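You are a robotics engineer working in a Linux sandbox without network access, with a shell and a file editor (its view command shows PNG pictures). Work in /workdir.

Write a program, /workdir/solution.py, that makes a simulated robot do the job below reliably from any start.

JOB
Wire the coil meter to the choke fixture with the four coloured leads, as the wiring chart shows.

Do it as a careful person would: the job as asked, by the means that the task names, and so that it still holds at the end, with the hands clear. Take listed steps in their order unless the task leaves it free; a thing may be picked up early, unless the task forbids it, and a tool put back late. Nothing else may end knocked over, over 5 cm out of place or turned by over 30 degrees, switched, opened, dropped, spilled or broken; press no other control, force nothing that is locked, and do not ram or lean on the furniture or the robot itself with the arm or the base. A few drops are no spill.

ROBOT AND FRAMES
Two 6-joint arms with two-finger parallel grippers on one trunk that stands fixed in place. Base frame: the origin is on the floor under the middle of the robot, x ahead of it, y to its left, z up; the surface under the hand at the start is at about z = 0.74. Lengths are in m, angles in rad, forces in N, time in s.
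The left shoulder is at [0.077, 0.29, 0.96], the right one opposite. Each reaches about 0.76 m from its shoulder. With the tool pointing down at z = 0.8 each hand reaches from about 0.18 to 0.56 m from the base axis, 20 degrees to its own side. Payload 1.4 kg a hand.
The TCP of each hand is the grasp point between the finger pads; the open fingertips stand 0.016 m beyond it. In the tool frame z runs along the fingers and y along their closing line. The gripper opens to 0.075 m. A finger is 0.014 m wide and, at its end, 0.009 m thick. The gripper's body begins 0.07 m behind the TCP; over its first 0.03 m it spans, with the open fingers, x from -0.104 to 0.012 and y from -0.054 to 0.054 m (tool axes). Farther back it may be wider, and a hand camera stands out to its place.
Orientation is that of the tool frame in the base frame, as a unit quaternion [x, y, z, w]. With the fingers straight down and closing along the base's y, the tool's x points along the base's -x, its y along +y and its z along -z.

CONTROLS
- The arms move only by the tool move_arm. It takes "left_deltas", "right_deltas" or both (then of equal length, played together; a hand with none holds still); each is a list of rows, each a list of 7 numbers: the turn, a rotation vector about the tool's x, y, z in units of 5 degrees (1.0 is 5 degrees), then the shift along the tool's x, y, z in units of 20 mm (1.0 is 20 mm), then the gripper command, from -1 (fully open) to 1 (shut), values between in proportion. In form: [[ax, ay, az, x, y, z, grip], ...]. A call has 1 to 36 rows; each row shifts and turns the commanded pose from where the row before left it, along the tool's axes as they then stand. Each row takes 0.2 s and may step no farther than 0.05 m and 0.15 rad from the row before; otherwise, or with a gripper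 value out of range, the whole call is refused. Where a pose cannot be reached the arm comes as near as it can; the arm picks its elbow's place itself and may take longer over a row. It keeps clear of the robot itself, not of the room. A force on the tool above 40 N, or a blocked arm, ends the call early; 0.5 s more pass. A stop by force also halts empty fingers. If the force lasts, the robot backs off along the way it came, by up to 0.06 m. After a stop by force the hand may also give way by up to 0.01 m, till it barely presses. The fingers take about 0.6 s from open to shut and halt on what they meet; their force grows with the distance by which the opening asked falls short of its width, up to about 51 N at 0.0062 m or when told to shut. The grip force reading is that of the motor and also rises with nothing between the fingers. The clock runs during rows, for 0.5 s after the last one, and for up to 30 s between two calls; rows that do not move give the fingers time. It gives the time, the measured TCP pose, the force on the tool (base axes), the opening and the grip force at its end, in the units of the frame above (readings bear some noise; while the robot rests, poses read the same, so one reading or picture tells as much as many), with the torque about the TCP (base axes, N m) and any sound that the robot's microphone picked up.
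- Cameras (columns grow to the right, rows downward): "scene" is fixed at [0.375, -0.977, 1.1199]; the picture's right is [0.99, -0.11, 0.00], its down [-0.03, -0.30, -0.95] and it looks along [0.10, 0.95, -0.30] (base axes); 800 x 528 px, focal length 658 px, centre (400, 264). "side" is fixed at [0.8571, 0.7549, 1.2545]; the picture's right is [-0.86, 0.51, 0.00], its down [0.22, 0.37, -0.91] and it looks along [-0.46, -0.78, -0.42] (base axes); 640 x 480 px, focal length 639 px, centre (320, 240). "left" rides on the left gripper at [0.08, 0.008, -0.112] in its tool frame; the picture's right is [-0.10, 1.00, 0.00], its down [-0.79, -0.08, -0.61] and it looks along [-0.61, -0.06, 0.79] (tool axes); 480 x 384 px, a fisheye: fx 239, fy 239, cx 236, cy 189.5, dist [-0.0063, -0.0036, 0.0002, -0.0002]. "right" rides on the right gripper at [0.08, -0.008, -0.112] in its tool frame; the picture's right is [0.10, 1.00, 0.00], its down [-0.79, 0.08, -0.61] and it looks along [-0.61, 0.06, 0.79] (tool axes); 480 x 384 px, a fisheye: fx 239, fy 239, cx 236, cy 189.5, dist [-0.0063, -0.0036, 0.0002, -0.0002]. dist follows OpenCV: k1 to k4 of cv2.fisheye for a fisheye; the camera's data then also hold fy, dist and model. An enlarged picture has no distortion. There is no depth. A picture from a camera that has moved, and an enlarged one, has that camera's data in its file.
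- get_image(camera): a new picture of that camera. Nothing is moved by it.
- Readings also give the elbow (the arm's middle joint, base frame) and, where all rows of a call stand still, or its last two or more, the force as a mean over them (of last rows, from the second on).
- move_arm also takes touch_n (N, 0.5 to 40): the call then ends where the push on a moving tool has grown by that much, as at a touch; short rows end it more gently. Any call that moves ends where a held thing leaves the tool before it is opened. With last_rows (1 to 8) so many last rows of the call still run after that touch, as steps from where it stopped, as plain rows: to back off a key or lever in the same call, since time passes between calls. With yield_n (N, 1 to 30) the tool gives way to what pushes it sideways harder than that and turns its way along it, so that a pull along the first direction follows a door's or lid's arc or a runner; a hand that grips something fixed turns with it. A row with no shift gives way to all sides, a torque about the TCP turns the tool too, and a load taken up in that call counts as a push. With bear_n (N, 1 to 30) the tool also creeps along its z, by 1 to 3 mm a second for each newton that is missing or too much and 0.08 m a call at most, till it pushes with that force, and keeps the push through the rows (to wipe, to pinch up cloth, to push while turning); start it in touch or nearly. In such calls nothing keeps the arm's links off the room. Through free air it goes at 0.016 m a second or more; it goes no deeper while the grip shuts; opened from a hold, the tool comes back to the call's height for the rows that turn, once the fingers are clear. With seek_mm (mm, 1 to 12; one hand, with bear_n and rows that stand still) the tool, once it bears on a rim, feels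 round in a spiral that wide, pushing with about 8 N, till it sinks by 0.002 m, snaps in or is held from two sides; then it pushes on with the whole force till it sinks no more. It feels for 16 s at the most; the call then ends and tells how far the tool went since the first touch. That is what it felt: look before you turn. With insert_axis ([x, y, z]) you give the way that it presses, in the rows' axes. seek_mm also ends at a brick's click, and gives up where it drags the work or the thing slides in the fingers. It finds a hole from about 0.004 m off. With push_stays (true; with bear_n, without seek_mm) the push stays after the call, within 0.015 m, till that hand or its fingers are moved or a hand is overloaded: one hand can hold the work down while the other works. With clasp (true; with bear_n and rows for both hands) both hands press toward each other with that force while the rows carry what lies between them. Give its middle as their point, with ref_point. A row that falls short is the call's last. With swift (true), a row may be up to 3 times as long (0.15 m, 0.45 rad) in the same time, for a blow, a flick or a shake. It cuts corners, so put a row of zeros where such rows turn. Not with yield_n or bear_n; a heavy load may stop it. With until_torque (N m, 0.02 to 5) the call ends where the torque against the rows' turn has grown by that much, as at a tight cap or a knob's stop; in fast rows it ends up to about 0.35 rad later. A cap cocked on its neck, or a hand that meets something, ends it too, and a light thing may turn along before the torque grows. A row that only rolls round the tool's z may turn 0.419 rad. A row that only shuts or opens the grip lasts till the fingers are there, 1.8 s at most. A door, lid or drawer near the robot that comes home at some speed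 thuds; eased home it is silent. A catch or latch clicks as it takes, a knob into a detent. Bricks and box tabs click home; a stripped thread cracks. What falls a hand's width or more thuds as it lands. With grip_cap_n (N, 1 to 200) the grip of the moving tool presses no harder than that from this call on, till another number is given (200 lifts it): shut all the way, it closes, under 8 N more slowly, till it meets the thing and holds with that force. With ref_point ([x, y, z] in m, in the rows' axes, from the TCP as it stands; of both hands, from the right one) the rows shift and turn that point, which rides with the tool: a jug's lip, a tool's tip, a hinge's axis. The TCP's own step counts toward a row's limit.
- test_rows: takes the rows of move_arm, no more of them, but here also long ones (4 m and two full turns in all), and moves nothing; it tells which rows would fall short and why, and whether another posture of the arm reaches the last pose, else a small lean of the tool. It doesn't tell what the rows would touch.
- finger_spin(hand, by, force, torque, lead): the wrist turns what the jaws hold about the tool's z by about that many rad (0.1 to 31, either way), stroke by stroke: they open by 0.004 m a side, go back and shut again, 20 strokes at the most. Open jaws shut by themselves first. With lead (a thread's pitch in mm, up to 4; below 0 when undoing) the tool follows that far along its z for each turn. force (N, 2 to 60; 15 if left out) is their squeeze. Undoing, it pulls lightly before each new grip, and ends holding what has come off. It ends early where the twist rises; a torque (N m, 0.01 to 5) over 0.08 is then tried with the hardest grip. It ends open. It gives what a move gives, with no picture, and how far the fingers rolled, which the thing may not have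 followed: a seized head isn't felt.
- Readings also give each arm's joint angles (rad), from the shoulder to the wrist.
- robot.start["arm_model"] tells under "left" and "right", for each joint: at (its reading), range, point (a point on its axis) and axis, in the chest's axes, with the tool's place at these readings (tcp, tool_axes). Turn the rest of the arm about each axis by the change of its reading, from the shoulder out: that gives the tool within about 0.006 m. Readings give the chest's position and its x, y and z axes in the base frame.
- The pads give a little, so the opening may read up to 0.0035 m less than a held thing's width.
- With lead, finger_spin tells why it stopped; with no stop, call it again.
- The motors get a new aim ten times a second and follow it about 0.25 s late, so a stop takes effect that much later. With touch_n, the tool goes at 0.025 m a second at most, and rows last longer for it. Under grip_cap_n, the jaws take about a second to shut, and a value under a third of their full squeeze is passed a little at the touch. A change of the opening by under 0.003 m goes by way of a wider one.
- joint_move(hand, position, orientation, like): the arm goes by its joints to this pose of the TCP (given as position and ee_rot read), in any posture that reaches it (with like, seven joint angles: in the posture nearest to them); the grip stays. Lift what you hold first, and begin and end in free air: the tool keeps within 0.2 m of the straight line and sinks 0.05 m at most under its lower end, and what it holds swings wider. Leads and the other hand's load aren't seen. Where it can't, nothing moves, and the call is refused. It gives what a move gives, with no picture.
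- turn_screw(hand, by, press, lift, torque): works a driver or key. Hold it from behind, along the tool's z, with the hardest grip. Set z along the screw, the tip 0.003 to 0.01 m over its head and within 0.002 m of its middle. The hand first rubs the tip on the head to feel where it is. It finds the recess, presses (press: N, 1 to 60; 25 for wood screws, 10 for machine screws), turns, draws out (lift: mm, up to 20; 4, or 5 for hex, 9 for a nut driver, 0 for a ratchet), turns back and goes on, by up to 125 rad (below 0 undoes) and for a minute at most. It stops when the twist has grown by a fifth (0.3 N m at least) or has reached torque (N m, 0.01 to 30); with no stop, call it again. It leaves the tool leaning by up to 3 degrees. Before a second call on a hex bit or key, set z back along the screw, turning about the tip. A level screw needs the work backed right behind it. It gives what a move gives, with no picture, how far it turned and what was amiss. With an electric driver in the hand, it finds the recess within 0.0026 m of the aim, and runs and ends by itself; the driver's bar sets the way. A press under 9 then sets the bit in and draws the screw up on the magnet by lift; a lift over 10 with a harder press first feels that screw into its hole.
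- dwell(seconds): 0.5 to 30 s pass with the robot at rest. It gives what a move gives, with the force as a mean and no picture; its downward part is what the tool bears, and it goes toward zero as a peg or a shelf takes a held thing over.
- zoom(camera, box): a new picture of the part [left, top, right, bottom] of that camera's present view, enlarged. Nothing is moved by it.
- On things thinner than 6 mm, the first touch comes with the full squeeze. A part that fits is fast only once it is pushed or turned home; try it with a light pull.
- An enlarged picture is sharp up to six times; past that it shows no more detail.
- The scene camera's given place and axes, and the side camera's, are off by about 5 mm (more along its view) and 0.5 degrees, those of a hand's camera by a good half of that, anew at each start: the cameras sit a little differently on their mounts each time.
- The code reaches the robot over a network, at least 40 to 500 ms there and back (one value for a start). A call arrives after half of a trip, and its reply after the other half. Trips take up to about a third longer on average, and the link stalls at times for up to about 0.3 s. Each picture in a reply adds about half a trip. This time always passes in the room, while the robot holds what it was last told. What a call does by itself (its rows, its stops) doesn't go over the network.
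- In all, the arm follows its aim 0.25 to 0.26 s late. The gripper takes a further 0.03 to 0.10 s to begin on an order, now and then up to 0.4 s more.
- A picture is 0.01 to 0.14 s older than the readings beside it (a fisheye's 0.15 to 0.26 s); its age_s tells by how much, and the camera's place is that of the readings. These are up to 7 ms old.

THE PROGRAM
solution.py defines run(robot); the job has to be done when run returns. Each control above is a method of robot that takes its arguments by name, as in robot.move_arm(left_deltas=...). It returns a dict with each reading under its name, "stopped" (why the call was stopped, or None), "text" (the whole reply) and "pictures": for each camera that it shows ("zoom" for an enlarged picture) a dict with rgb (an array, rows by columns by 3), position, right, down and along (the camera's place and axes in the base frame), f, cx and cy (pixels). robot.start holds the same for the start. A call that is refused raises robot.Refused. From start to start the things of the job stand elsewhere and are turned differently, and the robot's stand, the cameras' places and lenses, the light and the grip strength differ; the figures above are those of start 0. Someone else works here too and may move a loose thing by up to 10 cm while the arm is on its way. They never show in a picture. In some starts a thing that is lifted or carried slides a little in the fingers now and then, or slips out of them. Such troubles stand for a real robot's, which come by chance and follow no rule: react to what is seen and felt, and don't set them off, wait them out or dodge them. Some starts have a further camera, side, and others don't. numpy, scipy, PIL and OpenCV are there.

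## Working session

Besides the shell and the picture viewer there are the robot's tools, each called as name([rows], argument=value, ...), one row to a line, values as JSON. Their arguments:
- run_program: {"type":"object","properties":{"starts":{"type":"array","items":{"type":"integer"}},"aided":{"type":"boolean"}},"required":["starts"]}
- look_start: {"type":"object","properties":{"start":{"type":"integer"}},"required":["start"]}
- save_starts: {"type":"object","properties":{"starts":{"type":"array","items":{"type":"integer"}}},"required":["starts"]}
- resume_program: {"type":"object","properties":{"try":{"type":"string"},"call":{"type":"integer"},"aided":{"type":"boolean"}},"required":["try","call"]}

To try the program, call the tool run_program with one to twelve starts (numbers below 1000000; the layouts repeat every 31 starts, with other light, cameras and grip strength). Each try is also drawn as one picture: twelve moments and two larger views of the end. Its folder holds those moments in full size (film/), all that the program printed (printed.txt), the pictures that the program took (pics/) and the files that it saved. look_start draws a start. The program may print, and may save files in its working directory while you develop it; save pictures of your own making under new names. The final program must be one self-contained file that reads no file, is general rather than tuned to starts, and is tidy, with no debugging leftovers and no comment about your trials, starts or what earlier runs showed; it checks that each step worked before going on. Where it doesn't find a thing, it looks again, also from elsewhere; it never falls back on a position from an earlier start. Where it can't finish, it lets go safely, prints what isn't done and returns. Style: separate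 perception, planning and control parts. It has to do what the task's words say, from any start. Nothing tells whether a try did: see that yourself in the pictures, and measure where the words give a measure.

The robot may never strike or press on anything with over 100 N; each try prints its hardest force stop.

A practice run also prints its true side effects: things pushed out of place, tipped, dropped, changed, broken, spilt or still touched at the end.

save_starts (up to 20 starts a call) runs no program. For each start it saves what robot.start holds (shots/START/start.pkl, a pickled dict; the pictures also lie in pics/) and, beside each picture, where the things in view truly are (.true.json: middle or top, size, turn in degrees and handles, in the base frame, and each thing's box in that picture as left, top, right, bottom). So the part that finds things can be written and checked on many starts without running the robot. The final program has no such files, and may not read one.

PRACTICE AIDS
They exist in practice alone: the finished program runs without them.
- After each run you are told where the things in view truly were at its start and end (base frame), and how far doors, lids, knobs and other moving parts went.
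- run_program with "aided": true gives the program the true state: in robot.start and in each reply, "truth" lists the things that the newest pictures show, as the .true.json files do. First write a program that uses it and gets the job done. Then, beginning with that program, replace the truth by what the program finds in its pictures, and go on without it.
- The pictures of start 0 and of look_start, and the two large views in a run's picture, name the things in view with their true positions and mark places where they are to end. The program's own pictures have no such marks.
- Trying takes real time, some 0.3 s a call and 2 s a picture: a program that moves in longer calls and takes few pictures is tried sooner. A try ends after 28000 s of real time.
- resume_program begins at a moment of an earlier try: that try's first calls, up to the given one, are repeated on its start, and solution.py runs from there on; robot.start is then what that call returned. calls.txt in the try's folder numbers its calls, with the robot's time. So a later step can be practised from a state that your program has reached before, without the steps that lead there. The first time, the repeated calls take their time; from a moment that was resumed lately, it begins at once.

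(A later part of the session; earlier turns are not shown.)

```bash
cd /workdir; ls; ls src tmp runs | head -200; wc -l src/*.py solution.py
```

```text
pics
runs
shots
solution.py
src
start0
tmp
runs:
003_start0
004_start0
004_start2
004_start21
005_start10
005_start2
005_start27
006_start2
007_start2
008_start2
009_start2
010_start2
011_start2
012_start1
012_start2
013_start1
013_start10
013_start18
013_start2
014_start14
014_start18
014_start24
014_start3
015_start14
015_start20
015_start24
015_start29
015_start4
015_start9
016_start0
016_start10
016_start21
016_start6
017_start0
017_start14
017_start18
017_start2
017_start27
017_start3
017_start6
017_start9
018_start0
018_start1
018_start11
018_start14
018_start15
018_start18
018_start20
018_start3
018_start4
018_start6
018_start7
018_start9
019_start1
019_start14
019_start15
019_start20
019_start24
019_start29
019_start3
019_start4
019_start7
019_start9
020_start1
020_start14
020_start15
020_start20
020_start29
020_start3
020_start9
021_start1
021_start14
021_start15
021_start20
021_start29
021_start3
021_start9

src:
p00_head.py
p05_chain.py
p10_view.py
p20_panels.py
p30_plugs.py
p40_chart.py
p45_estimate.py
p50_room.py
p55_grips.py
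p60_hand.py
p70_cell.py
p75_handling.py
p80_job.py
p90_dev.py

tmp:
__pycache__
a.png
b.png
base.py
build.py
cam.py
dr.sh
e.py
e40.py
e41.py
e42.py
e43.py
e44.py
ed.py
exp1.py
exp2.py
exp9.py
f11.png
f23.png
kin.py
lg.sh
lib.py
m.py
mont.py
off.pkl
show.py
src_v1
src_v2
src_v3
t1.py
t10.py
t11.py
t12.py
t13.py
t14.py
t15.py
t16.py
t17.py
t18.py
t2.py
t20.py
t21.py
t22.py
t23.py
t24.py
t25.npy
t25.py
t26.py
t27.py
t3.py
t30.py
t31.py
t32.py
t33.py
t34.py
t35.py
t4.py
t5.py
t6.py
t7.py
t8.py
t9.py
    96 src/p00_head.py
    63 src/p05_chain.py
   150 src/p10_view.py
   237 src/p20_panels.py
   274 src/p30_plugs.py
    83 src/p40_chart.py
    64 src/p45_estimate.py
   172 src/p50_room.py
   194 src/p55_grips.py
   206 src/p60_hand.py
   265 src/p70_cell.py
   233 src/p75_handling.py
   167 src/p80_job.py
    53 src/p90_dev.py
  2257 solution.py
  4514 total
```

```bash
cd /workdir; cat src/p80_job.py src/p90_dev.py
```

```text
# ======================================================================
# Control: the job
# ======================================================================

class Job:
    """The steps of the job."""

    def __init__(self, cell):
        self.cell = cell
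        self.failed = []
        self.middle = np.mean([cell.estimate.box(kind).p[1] for kind in KINDS])
        self.homes = {colour: np.mean([track.pose.p[1] for track in cell.lying[colour]] or [self.middle])
                      for colour in COLOURS}

    def boxes_for(self, colour):
        """The boxes, the one nearer to where a lead first lay first."""
        return sorted(KINDS, key=lambda kind: abs(self.cell.estimate.box(kind).p[1] - self.homes[colour]))

    def ends(self):
        """The ends to plug in, those of the outer leads first."""
        colours = sorted(COLOURS, key=lambda colour: -abs(self.homes[colour] - self.middle))
        return [(colour, kind) for colour in colours for kind in self.boxes_for(colour)]

    def undone(self):
        return [end for end in self.ends() if self.cell.standing.get(end, 1) > SEATED_GAP]

    def untried(self, picks):
        """The first of some picks that has not failed before; or None."""
        return next((pick for pick in picks if not any(
            (pick.arm, pick.grip) == (old.arm, old.grip)
            and np.linalg.norm(pick.track.pose.p - old.track.pose.p) < 0.012 for old in self.failed)), None)

    def take(self, colour, picks):
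        """Grip a plug by the first untried one of some picks: that pick, and its handling if it worked."""
        pick = self.untried(picks)
        if pick is None:
            return None, None
        note("PICK", colour, pick.arm.side, pick.track.pose.p, pick.grip, pick.regrip, pick.spot and (pick.spot.p, heading(pick.spot.R[:, 2]) * 57.3), truth(colour))  # DEV
        handling = Handling(self.cell, pick.arm, colour)
        if handling.take(pick.track, pick.grip):
            return pick, handling
        self.failed.append(pick)
        return pick, None

    def draw_out(self, colour, kind, tracks):
        """Free a lead that is caught under a box; False if there is no way to try."""
        cell, anchor, mate = self.cell, self.cell.caught[colour], self.cell.mate(colour, kind)
        hand = cell.hands[0 if anchor[1] > self.middle else 1]
        tracks = sorted(tracks, key=lambda track: np.linalg.norm(track.pose.p - anchor))
        note("DRAW", colour, anchor)  # DEV
        pick, handling = self.take(colour, hoisting_picks(hand, cell.room(colour), tracks, anchor, mate, cell.bench))
        if handling or not pick:
            del cell.caught[colour]
        if handling:
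            handling.hoist(anchor, mate, pick.spot, pick.grip)
            handling.let_go()
            cell.locate_box(cell.box_near(anchor), [hand])
        return pick is not None

    def spread(self, colour, tracks):
        """Push a plug and its close neighbour apart; False if there is no way to try."""
        note("SPREAD", colour)  # DEV
        pick, handling = self.take(colour, spreading_picks(self.cell.hands, self.cell.room(colour), tracks))
        if handling:
            handling.spread()
            handling.let_go()
        return pick is not None

    def plug_in(self, handling, kind):
        """Plug in a plug held with the plugging grip, or else put it back."""
        cell, hand, colour = self.cell, handling.hand, handling.colour
        plugging, origin = Plugging(cell, hand, colour, kind), levelled(hand.pose @ handling.held)
        if not (plugging.aim_for(handling.held) and cell.carry(hand, plugging.tool_over(0.035))):
            handling.let_go()
        elif plugging.stand():
            hand.set_opening(PASSING_OPENING)
            plugging.press_home()
        else:
            hand.glide(hand.pose.shifted(0.03 * UP))
            handling.set_down(origin, PLUGGING_GRIP)
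            handling.let_go()
            cell.locate_box(kind, [hand])

    def bring(self, colour, kind, tracks):
        """Take a loose plug to its socket on a box, or a step towards that; False if there is no way."""
        cell = self.cell
        room, box, socket = cell.room(colour), cell.estimate.box(kind), cell.socket(colour, kind)
        pluggers = [hand for hand in cell.hands if plugging_azimuth(hand, room, box, socket) is not None]
        pick, handling = self.take(colour, possible_picks(cell.hands, pluggers, room, tracks, socket,
                                                          cell.mate(colour, kind), cell.bench))
        if handling:
            pick.arm.snagged = False
            if pick.spot is not None and not (handling.set_down(pick.spot, pick.grip) and pick.regrip):
                handling.let_go()
            elif pick.spot is None or handling.regrip(pick.grip):
                self.plug_in(handling, kind)
            else:
                self.failed.append(pick._replace(track=expected(pick.spot, [0] * 3, [0, 0])))
            if pick.arm.snagged:
                culprit = cell.estimate.box(cell.box_near(pick.track.pose.p))
                cell.caught[colour] = nearest_foot(culprit, pick.track.pose.apply([0, 0, -0.1]))
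        return pick is not None

    def connect(self, colour, kind):
        """Bring a loose end of a lead into its socket on a box."""
        cell = self.cell
        for _ in range(10):
            if (colour, kind) in cell.standing:
                return
            tracks = cell.locate_plugs(colour)
            note("END", colour, kind.name, len(tracks))  # DEV
            if not ((colour in cell.caught and self.draw_out(colour, kind, tracks))
                    or self.bring(colour, kind, tracks) or self.spread(colour, tracks)):
                note("NOPICK", colour, kind.name, truth(colour))  # DEV
                return

    def press_again(self, colour, kind):
        """Go back to a plug that stands in its socket but is not home."""
        cell = self.cell
        for hand in cell.hands_near(cell.socket(colour, kind)):
            plugging = Plugging(cell, hand, colour, kind)
            if plugging.aim_for(held_pose(PLUGGING_GRIP)):
                hand.opening = PASSING_OPENING
                cell.travel(hand, plugging.tool_over(0.01).shifted(-0.03 * bearing(plugging.azimuth)))
                if plugging.look(by_labels=True)[1] is not None:
                    return plugging.press_home()

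    def work(self):
        """Plug everything in and inspect it, and go over what is amiss again."""
        for _ in range(4):
            for end in self.undone():
                if end in self.cell.standing:
                    self.press_again(*end)
                else:
                    self.connect(*end)
            for kind in KINDS:
                self.cell.inspect(kind)
            if not self.undone():
                return


def run(robot):
    robot = Recorder(robot)  # DEV
    cell, job = Cell(robot), None
    try:
        cell.survey()
        job = Job(cell)
        for colour in list(cell.caught):  # DEV
            job.draw_out(colour, METER, cell.locate_plugs(colour))  # DEV
            cell.locate_plugs(colour)  # DEV
        raise CannotFinish("test")  # DEV
        job.work()
    except (CannotFinish, robot.Refused) as trouble:
        print("Stopped early:", trouble)
    for hand in cell.hands:
        if hand.opening == 0:
            hand.set_opening(PASSING_OPENING)
        if hand in cell.unparked:
            cell.park(hand)
    if job is None:
        print("Not done: no lead is plugged in.")
    for colour, kind in job.undone() if job else ():
        print(f"Not done: the {colour} lead is not home in socket "
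              f"{kind.sockets[cell.wiring[colour][kind]]} of the {kind.name}.")
    print("cpu", int(time.process_time()))  # DEV


import time, pickle, sys
np.set_printoptions(precision=3, suppress=True, linewidth=250)
LIMIT = 620
DEVSTATE = {"calls": 0, "truth": [], "log": None, "clock": 0}


def _short(x):
    if isinstance(x, (float, np.floating)):
        return f"{x:.3f}" if abs(x) < 2 else f"{x:.1f}"
    if isinstance(x, np.ndarray):
        return "[" + " ".join(f"{v:.3f}" if np.abs(x).max() < 1.3 else f"{v:.1f}" for v in x.ravel()) + "]"
    if isinstance(x, (list, tuple)):
        return "(" + " ".join(map(_short, x)) + ")"
    return str(x)


def note(*a):
    if DEVSTATE["log"] is None:
        DEVSTATE["log"] = open("log.txt", "w")
    print(f"#{DEVSTATE['calls']} {DEVSTATE['clock']:.0f}s", *map(_short, a), file=DEVSTATE["log"], flush=True)


def odd(reply):
    return [l for l in reply["text"].split("\n") if not l.startswith(("left_", "right_", "chest", "clock", "left joints", "right joints", "truth"))] or ""


def truth(colour):
    return [(np.array(t["centre"]), t.get("yaw"), t.get("tilt")) for t in DEVSTATE["truth"] if t["name"] == colour + " plug"]


def record(hand, view):
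    with open("views.pkl", "ab") as f:
        pickle.dump(dict(call=DEVSTATE["calls"], side=hand.side, p=view.pose.p, R=view.pose.R, reading=hand.reading, state=hand.estimate.state.copy(),
                         mount=(hand.mount.p, hand.mount.R), width=hand.width, truth=DEVSTATE["truth"]), f)


class Recorder:
    def __init__(self, robot):
        self._robot, self.start, self.Refused = robot, robot.start, robot.Refused

    def __getattr__(self, name):
        def call(**kw):
            reply = getattr(self._robot, name)(**kw)
            DEVSTATE["calls"] += 1
            if DEVSTATE["calls"] == LIMIT:
                raise CannotFinish("dev limit")
            DEVSTATE["clock"] = reply.get("clock", DEVSTATE["clock"])
            if reply.get("pictures") and "truth" in reply:
                DEVSTATE["truth"] = reply["truth"]
            return reply
        return call
```

```bash
cd /workdir; cat src/p75_handling.py
```

```text
# ======================================================================
# Control: taking and laying down
# ======================================================================

class Handling:
    """One hand's work with the loose plugs of one lead."""

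    def __init__(self, cell, hand, colour):
        self.cell, self.hand, self.colour = cell, hand, colour
        self.held = None

    def take(self, track, grip):
        """Grip a lying plug; False if that failed."""
        cell, hand = self.cell, self.hand
        cell.forget(self.colour, track)
        room, more = cell.room(self.colour), 2 * abs(grip.aside)
        plug = taking_pose(hand, room, track, grip, 0.001) or levelled(track.pose)
        hand.opening = more + next((
            opening for opening in (0.03, 0.024)
            if opening + more <= hand.WIDE and not room.cables_at(plug, 0.012, 0.02, opening / 2 + 0.006)
            and room.clearance(grip_pose(plug, grip), opening + more, room.lying + room.boxes) > 0.003), 0.019)
        cell.travel(hand, grip_pose(plug, grip, 0.04))
        return self.close_on(widened(track, [0.001, 0.005, 0.005], [0.12, 0.05]), grip, False)

    def close_on(self, track, grip, resting):
        """Set the open fingers down round a plug, guided by the camera, and shut them."""
        hand, room = self.hand, self.cell.room(self.colour)
        play = hand.opening / 2 - PLUG_RADIUS - abs(grip.aside)
        for _ in range(7):
            seen = sight_plug(hand.look(track.pose.p, 0.075), self.colour, track, hand.fingers)
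            plug = seen and taking_pose(hand, room, seen, grip, -0.002, 0.5)
            if plug is None:
                break
            track, pose, goal = seen, hand.pose, grip_pose(plug, grip)
            above, aside, along = np.abs(plug.local(pose.p) - plug.local(goal.p))
            askew = pose.gap(goal)[1]
            note("take", resting, along * 1e3, aside * 1e3, above * 1e3, askew * 57.3, plug.p, angle_between(plug.R[:, 2], track.pose.R[:, 2]) * 57.3, truth(self.colour))  # DEV
            astride = resting and aside < play + 0.001
            if astride and aside < 0.003 and along < 0.003 and askew < 0.3:
                opening = hand.opening
                hand.shut()
                if hand.holds_plug and (grip.aside or hand.width < 2.1 * PLUG_RADIUS):
                    self.held = squared(pose.inverse() @ levelled(track.pose))
                    return True
                hand.set_opening(max(opening, PASSING_OPENING))
                break
            if astride:
                hand.glide(goal.shifted(0.003 * UP))
            if astride or (not resting and aside < 0.7 * play and askew < 0.1 and above < 0.025):
                resting = hand.touch_down(goal)
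                rise = hand.pose.p[2] - goal.p[2]
                if rise > 0.008:
                    break
                track, resting = track._replace(pose=track.pose.shifted(resting * rise * UP)), True
            else:
                resting = False
                if not hand.glide(goal.shifted(0.016 * UP)):
                    break
            track = widened(track, [0.0003, 0.002, 0.003], [0.08, 0.05])
        self.cell.remember(self.colour, [track])
        hand.glide(hand.pose.shifted(0.03 * UP))
        return False

    def hoist(self, anchor, mate, spot, grip):
        """Draw the held lead out from under a box, and bring its plug down on a spot."""
        hand, tool = self.hand, grip_pose(spot, grip)
        onward = run_in(hand, self.cell.room(), tool, spot.R[:, 2])
        if hand.carry(hoisting_path(hand, hand.pose, anchor, mate, onward), hand.MOST_STRAIN, 0.06):
            hand.touch_down(tool)

    def spread(self):
        """Push apart two plugs that are held side by side on the bench."""
        hand, down = self.hand, self.hand.pose
        hand.set_opening(hand.width + 0.007)
        hand.glide(down.shifted(0.02 * UP), pace=0.3)
        hand.set_opening(0)
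        hand.touch_down(down.shifted(0.004 * UP))
        hand.set_opening(0.04)

    def set_down(self, spot, grip):
        """Bring the held plug down on a spot, still holding it; False if it did not get there."""
        cell, hand = self.cell, self.hand
        tool = grip_pose(spot, grip)
        if not hand.holds_plug or not cell.carry(hand, *run_in(hand, cell.room(), tool, spot.R[:, 2])):
            return False
        hand.touch_down(tool)
        return hand.holds_plug

    def let_go(self):
        hand = self.hand
        self.cell.remember(self.colour, [expected(lying_plug([*hand.pose.p[:2], BENCH], np.pi), [0.01] * 3, [1, 1])])
        hand.set_opening(max(hand.width, PASSING_OPENING))
        hand.glide(hand.pose.shifted(0.03 * UP))

    def regrip(self, grip):
        """Change to the plugging grip on a plug just set down, keeping it between the fingers."""
        hand = self.hand
        hand.set_opening(CAGE_OPENING)
        hand.touch_down(hand.pose)
        plug = levelled(hand.pose @ held_pose(grip))
        hand.send(hand.aims([hand.nearest(grip_pose(plug, Grip(tilt), -0.001))
                             for tilt in np.linspace(grip.tilt, PLUGGING_GRIP.tilt, 8)]), pace=0.5)
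        return self.close_on(expected(plug, [0.001, 0.002, 0.006], [0.1, 0.15]), PLUGGING_GRIP, True)


# ======================================================================
# Control: plugging in
# ======================================================================

class Plugging:
    """One hand's work at one socket, with the other hand's camera watching from the side."""

    def __init__(self, cell, hand, colour, kind):
        self.cell, self.hand, self.colour, self.kind = cell, hand, colour, kind
        self.watcher = cell.other(hand)
        self.azimuth = self.held = self.socket = self.watching_poses = None

    def aim_for(self, held):
        """Choose the direction from which to plug in with this grip; False if there is none."""
        cell = self.cell
        self.held, self.socket = held, cell.socket(self.colour, self.kind)
        self.azimuth = plugging_azimuth(self.hand, cell.room(self.colour, self.kind),
                                        cell.estimate.box(self.kind), self.socket, held)
        return self.azimuth is not None

    def tool_over(self, height):
        """The tool's pose that has the pin's tip this high over the socket."""
        return upright_plug(self.socket, self.azimuth, PIN_LENGTH + height) @ self.held.inverse()

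    def look(self, by_labels=False):
        """The hand's own close view of the socket, and the box in it (None if it is not there)."""
        cell, kind = self.cell, self.kind
        box = cell.estimate.box(kind)
        plate = cell.socket(self.colour, kind) + box.R @ [BOX_FRONT, 0, -kind.plate]
        view, box = cell.view_of_box(self.hand, kind, 0.42 * (plate + self.hand.pose.p) + 0.16 * box.p,
                                     0.15, by_labels)
        if box is not None:
            self.socket = cell.socket(self.colour, kind, box)
        return view, box

    def watch(self):
        """The watching hand's close view of the socket, placed in the box's frame; or None."""
        view, box = self.cell.view_of_box(self.watcher, self.kind, self.socket + 0.015 * UP, 0.17, False)
        return box and view.placed(box.inverse() @ view.pose)

    def move_watcher(self):
        pose = next(self.watching_poses, None)
        note("watcher", pose and pose.p)  # DEV
        return pose is not None and self.cell.cross(self.watcher, pose)

    def measure_held(self, by_labels):
        """Find where the plug is in the hand, by both cameras; False if the socket is not seen."""
        hand, side_view = self.hand, self.watch()
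        view, box = self.look(by_labels)
        if box is None:
            if by_labels or side_view is None:
                return False
            box, self.socket = self.cell.estimate.box(self.kind), self.cell.socket(self.colour, self.kind)
        fingers = Fingers(Pose(np.zeros(3)), hand.width)
        track = side_view and sight_plug(side_view.placed(hand.pose.inverse() @ box @ side_view.pose), self.colour,
                                         expected(self.held, [0.004, 0.0006, 0.004], [0.015, 0.25]), fingers, 0.5)
        if track is None and self.move_watcher():
            return self.measure_held(False)
        track = track or expected(self.held, [0.0003, 0.0006, 0.003], [0.015, 0.01])
        track = sight_plug(view.placed(hand.mount), self.colour, track, fingers, 0.45) or track
        self.held = track.pose
        return True

    def stand(self):
        """Push the held plug into the socket until it stands there; False if that failed."""
        hand, room = self.hand, self.cell.room(self.colour, self.kind)
        self.watching_poses = itertools.islice(self.watcher.watching_poses(room, self.socket, self.azimuth), 0, 9, 3)
        self.move_watcher()
        misses, pressed, tolerance = 0, False, 0.001
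        for step in range(16):
            if not hand.holds_plug or not self.measure_held(step == 0):
                return False
            plug = hand.pose @ self.held
            tip = tip_of(plug)
            height, miss = tip[2] - self.socket[2], np.linalg.norm((tip - self.socket)[:2])
            lean = angle_between(plug.R[:, 2], -UP)
            note("stand", self.colour, self.kind.name, "tip", (tip - self.socket) @ rotation(self.azimuth * UP) * 1e3, "lean", plug.R[:, 2] @ rotation(self.azimuth * UP) * 57.3, "held", held_pose(PLUGGING_GRIP).local(self.held.p) * 1e3, rotation_vector(held_pose(PLUGGING_GRIP).R.T @ self.held.R) * 57.3, truth(self.colour))  # DEV
            if height < -0.007:
                return True
            if pressed and height > -0.003:
                misses, pressed = misses + 1, False
                hand.glide(hand.pose.shifted(0.005 * UP))
                if misses == 3:
                    return False
            elif height < -0.003 or (height < 0.006 and miss < tolerance and lean < 0.06):
                depth = height + PIN_LENGTH - FIRST_STOP
                stages = [(height + 0.002, 0), (height + 0.005, 1.5), (depth, 3.5), (depth + 0.002, STAND_FORCE)]
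                hand.press(tip, [stage for stage in stages if stage[0] > 0], depth)
                pressed = True
            elif can_press(hand, room, self.tool_over(FIRST_STOP - PIN_LENGTH), self.socket, STAND_FORCE) \
                    or self.aim_for(self.held):
                hand.settle(self.tool_over(0.012 if height > 0.025 else 0.003))
                tolerance = min(tolerance + 0.00015, 0.002)
            else:
                return False
        return False

    def press_home(self):
        """Grip the standing plug steeply and press it until it snaps in."""
        hand, room = self.hand, self.cell.room(self.colour, self.kind)
        forces = iter((HOME_FORCE, 1.3 * HOME_FORCE, 1.6 * HOME_FORCE))
        gap, moves = FIRST_STOP, 0
        grip = homing_pose(hand, room, self.socket, self.azimuth)
        grip = grip and grip.shifted(-self.socket)
        while grip and moves < 8:
            goal = grip.shifted(self.socket)
            miss = goal.local(hand.pose.p)
            note("home", self.colour, self.kind.name, gap * 1e3, miss * 1e3, truth(self.colour))  # DEV
            if moves == 0 or abs(miss[1]) > 0.0015 or np.linalg.norm(miss) > 0.004:
                hand.glide(goal)
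                moves += 1
            else:
                force = next(forces, None)
                if force is None:
                    break
                hand.set_opening(0)
                if hand.holds_plug:
                    hand.press(self.socket, [(0.5 * gap, 0.5 * force), (gap, force)], gap)
                hand.set_opening(PASSING_OPENING)
            view, box = self.look()
            gap = box and standing_gap(view, self.colour, self.socket, hand.fingers)
            if gap is None or gap < SEATED_GAP:
                break
        hand.glide(hand.pose.shifted(0.015 * UP - 0.035 * bearing(self.azimuth)))
        note("DONE", self.colour, self.kind.name, gap and gap * 1e3, truth(self.colour))  # DEV
        self.cell.standing[self.colour, self.kind] = FIRST_STOP if gap is None else gap
```

run_program(starts=[1,3,14,15,20,9,29,24,7], aided=true)

```text
start 1: the program ran to its end; ended at 86 s after 56 calls; force stops 0; side effects: none; picture: runs/022_start1/film.png
truly, at the start (base frame, m): red lead middle [0.541, -0.327, 0.743]; red plug middle [0.385, -0.308, 0.746], turned -77.0 degrees; red plug middle [0.396, -0.351, 0.746], turned -77.0 degrees; yellow lead middle [0.566, 0.347, 0.743]; yellow plug middle [0.425, 0.413, 0.746], turned -101.0 degrees; yellow plug middle [0.417, 0.37, 0.746], turned -101.0 degrees; blue lead middle [0.551, 0.16, 0.743]; blue plug middle [0.429, 0.255, 0.746], turned -120.0 degrees; blue plug middle [0.408, 0.216, 0.746], turned -120.0 degrees; green lead middle [0.456, -0.467, 0.743]; green plug middle [0.305, -0.439, 0.746], turned -92.0 degrees; green plug middle [0.303, -0.483, 0.746], turned -92.0 degrees; coil meter middle [0.487, 0.065, 0.794], turned -90.0 degrees; choke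 fixture middle [0.429, -0.162, 0.771], turned -96.0 degrees
truly, at the end (base frame, m): red lead middle [0.541, -0.327, 0.743]; red plug middle [0.385, -0.308, 0.746], turned -77.0 degrees; red plug middle [0.396, -0.351, 0.746], turned -77.0 degrees; yellow lead middle [0.566, 0.347, 0.743]; yellow plug middle [0.425, 0.413, 0.746], turned -101.0 degrees; yellow plug middle [0.417, 0.37, 0.746], turned -101.0 degrees; blue lead middle [0.503, 0.231, 0.752]; blue plug middle [0.411, 0.241, 0.747], turned -140.0 degrees; blue plug middle [0.415, 0.203, 0.749], turned 78.0 degrees; green lead middle [0.456, -0.467, 0.743]; green plug middle [0.305, -0.439, 0.746], turned -92.0 degrees; green plug middle [0.303, -0.483, 0.746], turned -92.0 degrees; choke fixture middle [0.429, -0.162, 0.771], turned -96.0 degrees
Stopped early: test
Not done: the yellow lead is not home in socket B of the meter.
Not done: the yellow lead is not home in socket 1 of the fixture.
Not done: the green lead is not home in socket 5 of the fixture.
Not done: the green lead is not home in socket E of the meter.
Not done: the blue lead is not home in socket D of the meter.
Not done: the blue lead is not home in socket 4 of the fixture.
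Not done: the red lead is not home in socket 2 of the fixture.
Not done: the red lead is not home in socket A of the meter.
cpu 10

start 3: the program ran to its end; ended at 121 s after 72 calls; force stops 0; side effects: none; picture: runs/022_start3/film.png
truly, at the start (base frame, m): red lead middle [0.498, -0.34, 0.743]; red plug middle [0.361, -0.268, 0.746], turned -108.0 degrees; red plug middle [0.347, -0.31, 0.746], turned -107.0 degrees; yellow lead middle [0.518, 0.479, 0.743]; yellow plug middle [0.363, 0.473, 0.746], turned -79.0 degrees; yellow plug middle [0.371, 0.43, 0.746], turned -79.0 degrees; blue lead middle [0.544, 0.192, 0.743]; blue plug middle [0.435, 0.301, 0.746], turned -127.0 degrees; blue plug middle [0.408, 0.266, 0.746], turned -127.0 degrees; green lead middle [0.487, -0.396, 0.743]; green plug middle [0.336, -0.393, 0.746], turned -88.0 degrees; green plug middle [0.335, -0.415, 0.746], turned -85.0 degrees; choke fixture middle [0.513, -0.108, 0.771], turned -85.0 degrees; coil meter middle [0.537, 0.115, 0.795], turned -90.0 degrees
truly, at the end (base frame, m): red lead middle [0.498, -0.34, 0.743]; red plug middle [0.361, -0.268, 0.746], turned -108.0 degrees; red plug middle [0.347, -0.31, 0.746], turned -107.0 degrees; yellow lead middle [0.518, 0.479, 0.743]; yellow plug middle [0.363, 0.473, 0.746], turned -79.0 degrees; yellow plug middle [0.371, 0.43, 0.746], turned -79.0 degrees; blue lead middle [0.459, 0.37, 0.746]; blue plug middle [0.348, 0.278, 0.747], turned -47.0 degrees; blue plug middle [0.343, 0.383, 0.747], turned -105.0 degrees; green lead middle [0.487, -0.396, 0.743]; green plug middle [0.336, -0.393, 0.746], turned -88.0 degrees; green plug middle [0.335, -0.415, 0.746], turned -85.0 degrees
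Stopped early: test
Not done: the yellow lead is not home in socket B of the meter.
Not done: the yellow lead is not home in socket 1 of the fixture.
Not done: the green lead is not home in socket 5 of the fixture.
Not done: the green lead is not home in socket E of the meter.
Not done: the red lead is not home in socket 2 of the fixture.
Not done: the red lead is not home in socket A of the meter.
Not done: the blue lead is not home in socket D of the meter.
Not done: the blue lead is not home in socket 4 of the fixture.
cpu 9

start 14: the program ran to its end; ended at 165 s after 92 calls; force stops 0; side effects: cm meter tipped; picture: runs/022_start14/film.png
truly, at the start (base frame, m): red lead middle [0.434, -0.193, 0.743]; red plug middle [0.283, -0.219, 0.746], turned -72.0 degrees; red plug middle [0.296, -0.261, 0.746], turned -72.0 degrees; yellow lead middle [0.571, 0.536, 0.743]; yellow plug middle [0.419, 0.509, 0.746], turned -72.0 degrees; yellow plug middle [0.433, 0.467, 0.746], turned -72.0 degrees; blue lead middle [0.49, 0.163, 0.743]; blue plug middle [0.373, 0.265, 0.746], turned -123.0 degrees; blue plug middle [0.349, 0.227, 0.746], turned -123.0 degrees; green lead middle [0.458, -0.287, 0.743]; green plug middle [0.313, -0.338, 0.746], turned -62.0 degrees; green plug middle [0.333, -0.377, 0.746], turned -62.0 degrees; coil meter middle [0.488, 0.115, 0.795], turned -90.0 degrees; choke fixture middle [0.535, -0.106, 0.772], turned -91.0 degrees
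truly, at the end (base frame, m): red lead middle [0.434, -0.193, 0.743]; red plug middle [0.283, -0.219, 0.746], turned -72.0 degrees; red plug middle [0.296, -0.261, 0.746], turned -72.0 degrees; yellow lead middle [0.571, 0.536, 0.743]; yellow plug middle [0.419, 0.509, 0.746], turned -72.0 degrees; yellow plug middle [0.433, 0.467, 0.746], turned -72.0 degrees; blue lead middle [0.432, 0.344, 0.753]; blue plug middle [0.494, 0.156, 0.746], turned 30.0 degrees; blue plug middle [0.372, 0.447, 0.747], turned -76.0 degrees; green lead middle [0.458, -0.287, 0.743]; green plug middle [0.313, -0.338, 0.746], turned -62.0 degrees; green plug middle [0.333, -0.377, 0.746], turned -62.0 degrees
Stopped early: the meter was not found
Not done: the yellow lead is not home in socket B of the meter.
Not done: the yellow lead is not home in socket 1 of the fixture.
Not done: the green lead is not home in socket 5 of the fixture.
Not done: the green lead is not home in socket E of the meter.
Not done: the red lead is not home in socket 2 of the fixture.
Not done: the red lead is not home in socket A of the meter.
Not done: the blue lead is not home in socket D of the meter.
Not done: the blue lead is not home in socket 4 of the fixture.
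cpu 17

start 15: the program ran to its end; ended at 103 s after 70 calls; force stops 0; side effects: none; picture: runs/022_start15/film.png
truly, at the start (base frame, m): red lead middle [0.45, -0.279, 0.744]; red plug middle [0.336, -0.179, 0.746], turned -120.0 degrees; red plug middle [0.306, -0.218, 0.746], turned -120.0 degrees; yellow lead middle [0.461, 0.39, 0.743]; yellow plug middle [0.323, 0.458, 0.746], turned -108.0 degrees; yellow plug middle [0.309, 0.416, 0.746], turned -108.0 degrees; blue lead middle [0.433, 0.138, 0.743]; blue plug middle [0.3, 0.216, 0.746], turned -112.0 degrees; blue plug middle [0.284, 0.175, 0.746], turned -112.0 degrees; green lead middle [0.445, -0.3, 0.744]; green plug middle [0.29, -0.302, 0.746], turned -87.0 degrees; green plug middle [0.298, -0.339, 0.746], turned -82.0 degrees; coil meter middle [0.487, 0.115, 0.795], turned -90.0 degrees; choke fixture middle [0.498, -0.127, 0.771], turned -100.0 degrees
truly, at the end (base frame, m): red lead middle [0.45, -0.279, 0.744]; red plug middle [0.336, -0.179, 0.746], turned -120.0 degrees; red plug middle [0.306, -0.218, 0.746], turned -120.0 degrees; yellow lead middle [0.459, 0.39, 0.743]; yellow plug middle [0.323, 0.458, 0.746], turned -108.0 degrees; yellow plug middle [0.306, 0.417, 0.746], turned -109.0 degrees; blue lead middle [0.515, 0.341, 0.745]; blue plug middle [0.361, 0.35, 0.746], turned -98.0 degrees; blue plug middle [0.391, 0.233, 0.747], turned -69.0 degrees; green lead middle [0.445, -0.3, 0.744]; green plug middle [0.29, -0.302, 0.746], turned -87.0 degrees; green plug middle [0.298, -0.339, 0.746], turned -82.0 degrees
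Stopped early: test
Not done: the yellow lead is not home in socket B of the meter.
Not done: the yellow lead is not home in socket 1 of the fixture.
Not done: the green lead is not home in socket 5 of the fixture.
Not done: the green lead is not home in socket E of the meter.
Not done: the blue lead is not home in socket D of the meter.
Not done: the blue lead is not home in socket 4 of the fixture.
Not done: the red lead is not home in socket 2 of the fixture.
Not done: the red lead is not home in socket A of the meter.
cpu 8

start 20: the program ran to its end; ended at 153 s after 91 calls; force stops 0; side effects: none; picture: runs/022_start20/film.png
truly, at the start (base frame, m): red lead middle [0.419, -0.263, 0.743]; red plug middle [0.285, -0.339, 0.746], turned -52.0 degrees; red plug middle [0.313, -0.374, 0.746], turned -52.0 degrees; yellow lead middle [0.543, 0.386, 0.743]; yellow plug middle [0.389, 0.393, 0.746], turned -84.0 degrees; yellow plug middle [0.393, 0.349, 0.746], turned -84.0 degrees; blue lead middle [0.47, 0.172, 0.743]; blue plug middle [0.326, 0.228, 0.746], turned -103.0 degrees; blue plug middle [0.316, 0.185, 0.746], turned -103.0 degrees; green lead middle [0.477, -0.453, 0.743]; green plug middle [0.324, -0.437, 0.746], turned -88.0 degrees; green plug middle [0.326, -0.481, 0.746], turned -88.0 degrees; choke fixture middle [0.415, -0.165, 0.772], turned -94.0 degrees; coil meter middle [0.488, 0.065, 0.794], turned -90.0 degrees
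truly, at the end (base frame, m): red lead middle [0.389, -0.37, 0.75]; red plug middle [0.376, -0.306, 0.752], turned 97.0 degrees; red plug middle [0.341, -0.535, 0.749], turned -57.0 degrees; yellow lead middle [0.543, 0.386, 0.743]; yellow plug middle [0.389, 0.393, 0.746], turned -84.0 degrees; yellow plug middle [0.393, 0.349, 0.746], turned -84.0 degrees; blue lead middle [0.47, 0.173, 0.743]; blue plug middle [0.326, 0.228, 0.746], turned -103.0 degrees; blue plug middle [0.317, 0.189, 0.747], turned -104.0 degrees; green lead middle [0.477, -0.453, 0.743]; green plug middle [0.324, -0.437, 0.746], turned -88.0 degrees; green plug middle [0.326, -0.481, 0.747], turned -88.0 degrees; choke fixture middle [0.381, -0.18, 0.771], turned -115.0 degrees
Stopped early: test
Not done: the yellow lead is not home in socket B of the meter.
Not done: the yellow lead is not home in socket 1 of the fixture.
Not done: the green lead is not home in socket 5 of the fixture.
Not done: the green lead is not home in socket E of the meter.
Not done: the red lead is not home in socket 2 of the fixture.
Not done: the red lead is not home in socket A of the meter.
Not done: the blue lead is not home in socket D of the meter.
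Not done: the blue lead is not home in socket 4 of the fixture.
cpu 13

start 9: the program ran to its end; ended at 105 s after 67 calls; force stops 0; side effects: none; picture: runs/022_start9/film.png
truly, at the start (base frame, m): red lead middle [0.441, -0.281, 0.743]; red plug middle [0.297, -0.335, 0.747], turned -62.0 degrees; red plug middle [0.318, -0.374, 0.746], turned -61.0 degrees; yellow lead middle [0.505, 0.227, 0.744]; yellow plug middle [0.383, 0.321, 0.746], turned -120.0 degrees; yellow plug middle [0.363, 0.285, 0.746], turned -123.0 degrees; blue lead middle [0.456, 0.202, 0.744]; blue plug middle [0.309, 0.224, 0.746], turned -90.0 degrees; blue plug middle [0.297, 0.184, 0.746], turned -91.0 degrees; green lead middle [0.521, -0.488, 0.743]; green plug middle [0.386, -0.456, 0.746], turned -95.0 degrees; green plug middle [0.383, -0.5, 0.746], turned -95.0 degrees; choke fixture middle [0.442, -0.217, 0.772], turned -107.0 degrees; coil meter middle [0.488, 0.015, 0.794], turned -90.0 degrees; wiring chart middle [0.73, -0.295, 0.873], turned -97.0 degrees
truly, at the end (base frame, m): red lead middle [0.504, -0.518, 0.749]; red plug middle [0.464, -0.42, 0.747], turned -132.0 degrees; red plug middle [0.359, -0.556, 0.747], turned -59.0 degrees; yellow lead middle [0.505, 0.227, 0.744]; yellow plug middle [0.383, 0.321, 0.746], turned -120.0 degrees; yellow plug middle [0.363, 0.285, 0.746], turned -123.0 degrees; blue lead middle [0.456, 0.202, 0.744]; blue plug middle [0.309, 0.224, 0.746], turned -90.0 degrees; blue plug middle [0.297, 0.184, 0.746], turned -91.0 degrees; green lead middle [0.521, -0.488, 0.743]; green plug middle [0.386, -0.456, 0.747], turned -94.0 degrees; green plug middle [0.383, -0.5, 0.747], turned -95.0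 degrees; choke fixture middle [0.438, -0.216, 0.771], turned -109.0 degrees
Stopped early: test
Not done: the yellow lead is not home in socket B of the meter.
Not done: the yellow lead is not home in socket 1 of the fixture.
Not done: the green lead is not home in socket 5 of the fixture.
Not done: the green lead is not home in socket E of the meter.
Not done: the blue lead is not home in socket D of the meter.
Not done: the blue lead is not home in socket 4 of the fixture.
Not done: the red lead is not home in socket 2 of the fixture.
Not done: the red lead is not home in socket A of the meter.
cpu 8

start 29: the program ran to its end; ended at 109 s after 68 calls; force stops 0; side effects: none; picture: runs/022_start29/film.png
truly, at the start (base frame, m): red lead middle [0.499, -0.155, 0.743]; red plug middle [0.346, -0.131, 0.746], turned -91.0 degrees; red plug middle [0.346, -0.175, 0.746], turned -91.0 degrees; yellow lead middle [0.548, 0.343, 0.743]; yellow plug middle [0.415, 0.394, 0.746], turned -122.0 degrees; yellow plug middle [0.392, 0.356, 0.746], turned -122.0 degrees; blue lead middle [0.64, 0.317, 0.743]; blue plug middle [0.483, 0.308, 0.746], turned -65.0 degrees; blue plug middle [0.502, 0.269, 0.746], turned -65.0 degrees; green lead middle [0.546, -0.488, 0.743]; green plug middle [0.414, -0.409, 0.746], turned -113.0 degrees; green plug middle [0.397, -0.449, 0.746], turned -113.0 degrees; coil meter middle [0.537, 0.115, 0.794], turned -90.0 degrees; choke fixture middle [0.532, -0.111, 0.772], turned -88.0 degrees
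truly, at the end (base frame, m): red lead middle [0.443, -0.362, 0.745]; red plug middle [0.282, -0.335, 0.746], turned -88.0 degrees; red plug middle [0.336, -0.39, 0.747], turned -69.0 degrees; yellow lead middle [0.548, 0.343, 0.743]; yellow plug middle [0.415, 0.394, 0.746], turned -122.0 degrees; yellow plug middle [0.392, 0.356, 0.746], turned -122.0 degrees; blue lead middle [0.64, 0.317, 0.743]; blue plug middle [0.483, 0.308, 0.746], turned -65.0 degrees; blue plug middle [0.502, 0.269, 0.746], turned -65.0 degrees; green lead middle [0.549, -0.492, 0.743]; green plug middle [0.413, -0.436, 0.747], turned -102.0 degrees; green plug middle [0.397, -0.449, 0.746], turned -113.0 degrees
Stopped early: test
Not done: the green lead is not home in socket 5 of the fixture.
Not done: the green lead is not home in socket E of the meter.
Not done: the yellow lead is not home in socket B of the meter.
Not done: the yellow lead is not home in socket 1 of the fixture.
Not done: the blue lead is not home in socket D of the meter.
Not done: the blue lead is not home in socket 4 of the fixture.
Not done: the red lead is not home in socket 2 of the fixture.
Not done: the red lead is not home in socket A of the meter.
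cpu 10

start 24: the program ran to its end; ended at 140 s after 90 calls; force stops 0; side effects: none; picture: runs/022_start24/film.png
truly, at the start (base frame, m): red lead middle [0.48, -0.052, 0.743]; red plug middle [0.326, -0.047, 0.746], turned -84.0 degrees; red plug middle [0.331, -0.09, 0.746], turned -84.0 degrees; yellow lead middle [0.596, 0.418, 0.743]; yellow plug middle [0.491, 0.531, 0.746], turned -129.0 degrees; yellow plug middle [0.464, 0.497, 0.746], turned -129.0 degrees; blue lead middle [0.479, 0.301, 0.769]; blue plug middle [0.349, 0.353, 0.746], turned -104.0 degrees; blue plug middle [0.338, 0.311, 0.746], turned -104.0 degrees; green lead middle [0.464, -0.113, 0.743]; green plug middle [0.325, -0.18, 0.746], turned -56.0 degrees; green plug middle [0.35, -0.216, 0.746], turned -56.0 degrees; choke fixture middle [0.544, -0.023, 0.773], turned -100.0 degrees; coil meter middle [0.538, 0.215, 0.794], turned -90.0 degrees
truly, at the end (base frame, m): red lead middle [0.483, -0.08, 0.743]; red plug middle [0.335, -0.043, 0.746], turned -114.0 degrees; red plug middle [0.335, -0.06, 0.746], turned -102.0 degrees; yellow lead middle [0.596, 0.418, 0.743]; yellow plug middle [0.491, 0.531, 0.746], turned -129.0 degrees; yellow plug middle [0.464, 0.497, 0.746], turned -129.0 degrees; blue lead middle [0.479, 0.301, 0.769]; blue plug middle [0.349, 0.353, 0.746], turned -104.0 degrees; blue plug middle [0.338, 0.311, 0.746], turned -104.0 degrees; green lead middle [0.447, -0.293, 0.746]; green plug middle [0.31, -0.104, 0.747], turned -132.0 degrees; green plug middle [0.357, -0.377, 0.75], turned -88.0 degrees
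Stopped early: test
Not done: the yellow lead is not home in socket B of the meter.
Not done: the yellow lead is not home in socket 1 of the fixture.
Not done: the green lead is not home in socket 5 of the fixture.
Not done: the green lead is not home in socket E of the meter.
Not done: the blue lead is not home in socket D of the meter.
Not done: the blue lead is not home in socket 4 of the fixture.
Not done: the red lead is not home in socket 2 of the fixture.
Not done: the red lead is not home in socket A of the meter.
cpu 12

start 7: the program ran to its end; ended at 112 s after 70 calls; force stops 0; side effects: none; picture: runs/022_start7/film.png
truly, at the start (base frame, m): red lead middle [0.551, -0.264, 0.743]; red plug middle [0.413, -0.288, 0.746], turned -74.0 degrees; red plug middle [0.426, -0.33, 0.746], turned -74.0 degrees; yellow lead middle [0.538, 0.37, 0.743]; yellow plug middle [0.415, 0.463, 0.746], turned -119.0 degrees; yellow plug middle [0.394, 0.424, 0.746], turned -119.0 degrees; blue lead middle [0.51, 0.151, 0.797]; blue plug middle [0.408, 0.217, 0.746], turned -97.0 degrees; blue plug middle [0.402, 0.172, 0.746], turned -97.0 degrees; green lead middle [0.502, -0.376, 0.743]; green plug middle [0.353, -0.412, 0.746], turned -68.0 degrees; green plug middle [0.369, -0.453, 0.746], turned -68.0 degrees; choke fixture middle [0.474, -0.122, 0.771], turned -121.0 degrees; coil meter middle [0.537, 0.115, 0.794], turned -90.0 degrees
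truly, at the end (base frame, m): red lead middle [0.551, -0.264, 0.743]; red plug middle [0.413, -0.288, 0.746], turned -74.0 degrees; red plug middle [0.426, -0.33, 0.746], turned -74.0 degrees; yellow lead middle [0.538, 0.37, 0.743]; yellow plug middle [0.415, 0.463, 0.746], turned -119.0 degrees; yellow plug middle [0.394, 0.425, 0.747], turned -119.0 degrees; blue lead middle [0.53, 0.333, 0.748]; blue plug middle [0.363, 0.368, 0.747], turned -89.0 degrees; blue plug middle [0.424, 0.304, 0.747], turned -51.0 degrees; green lead middle [0.502, -0.376, 0.743]; green plug middle [0.353, -0.412, 0.746], turned -68.0 degrees; green plug middle [0.369, -0.453, 0.746], turned -68.0 degrees
Stopped early: test
Not done: the green lead is not home in socket 5 of the fixture.
Not done: the green lead is not home in socket E of the meter.
Not done: the yellow lead is not home in socket B of the meter.
Not done: the yellow lead is not home in socket 1 of the fixture.
Not done: the red lead is not home in socket 2 of the fixture.
Not done: the red lead is not home in socket A of the meter.
Not done: the blue lead is not home in socket D of the meter.
Not done: the blue lead is not home in socket 4 of the fixture.
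cpu 10
```

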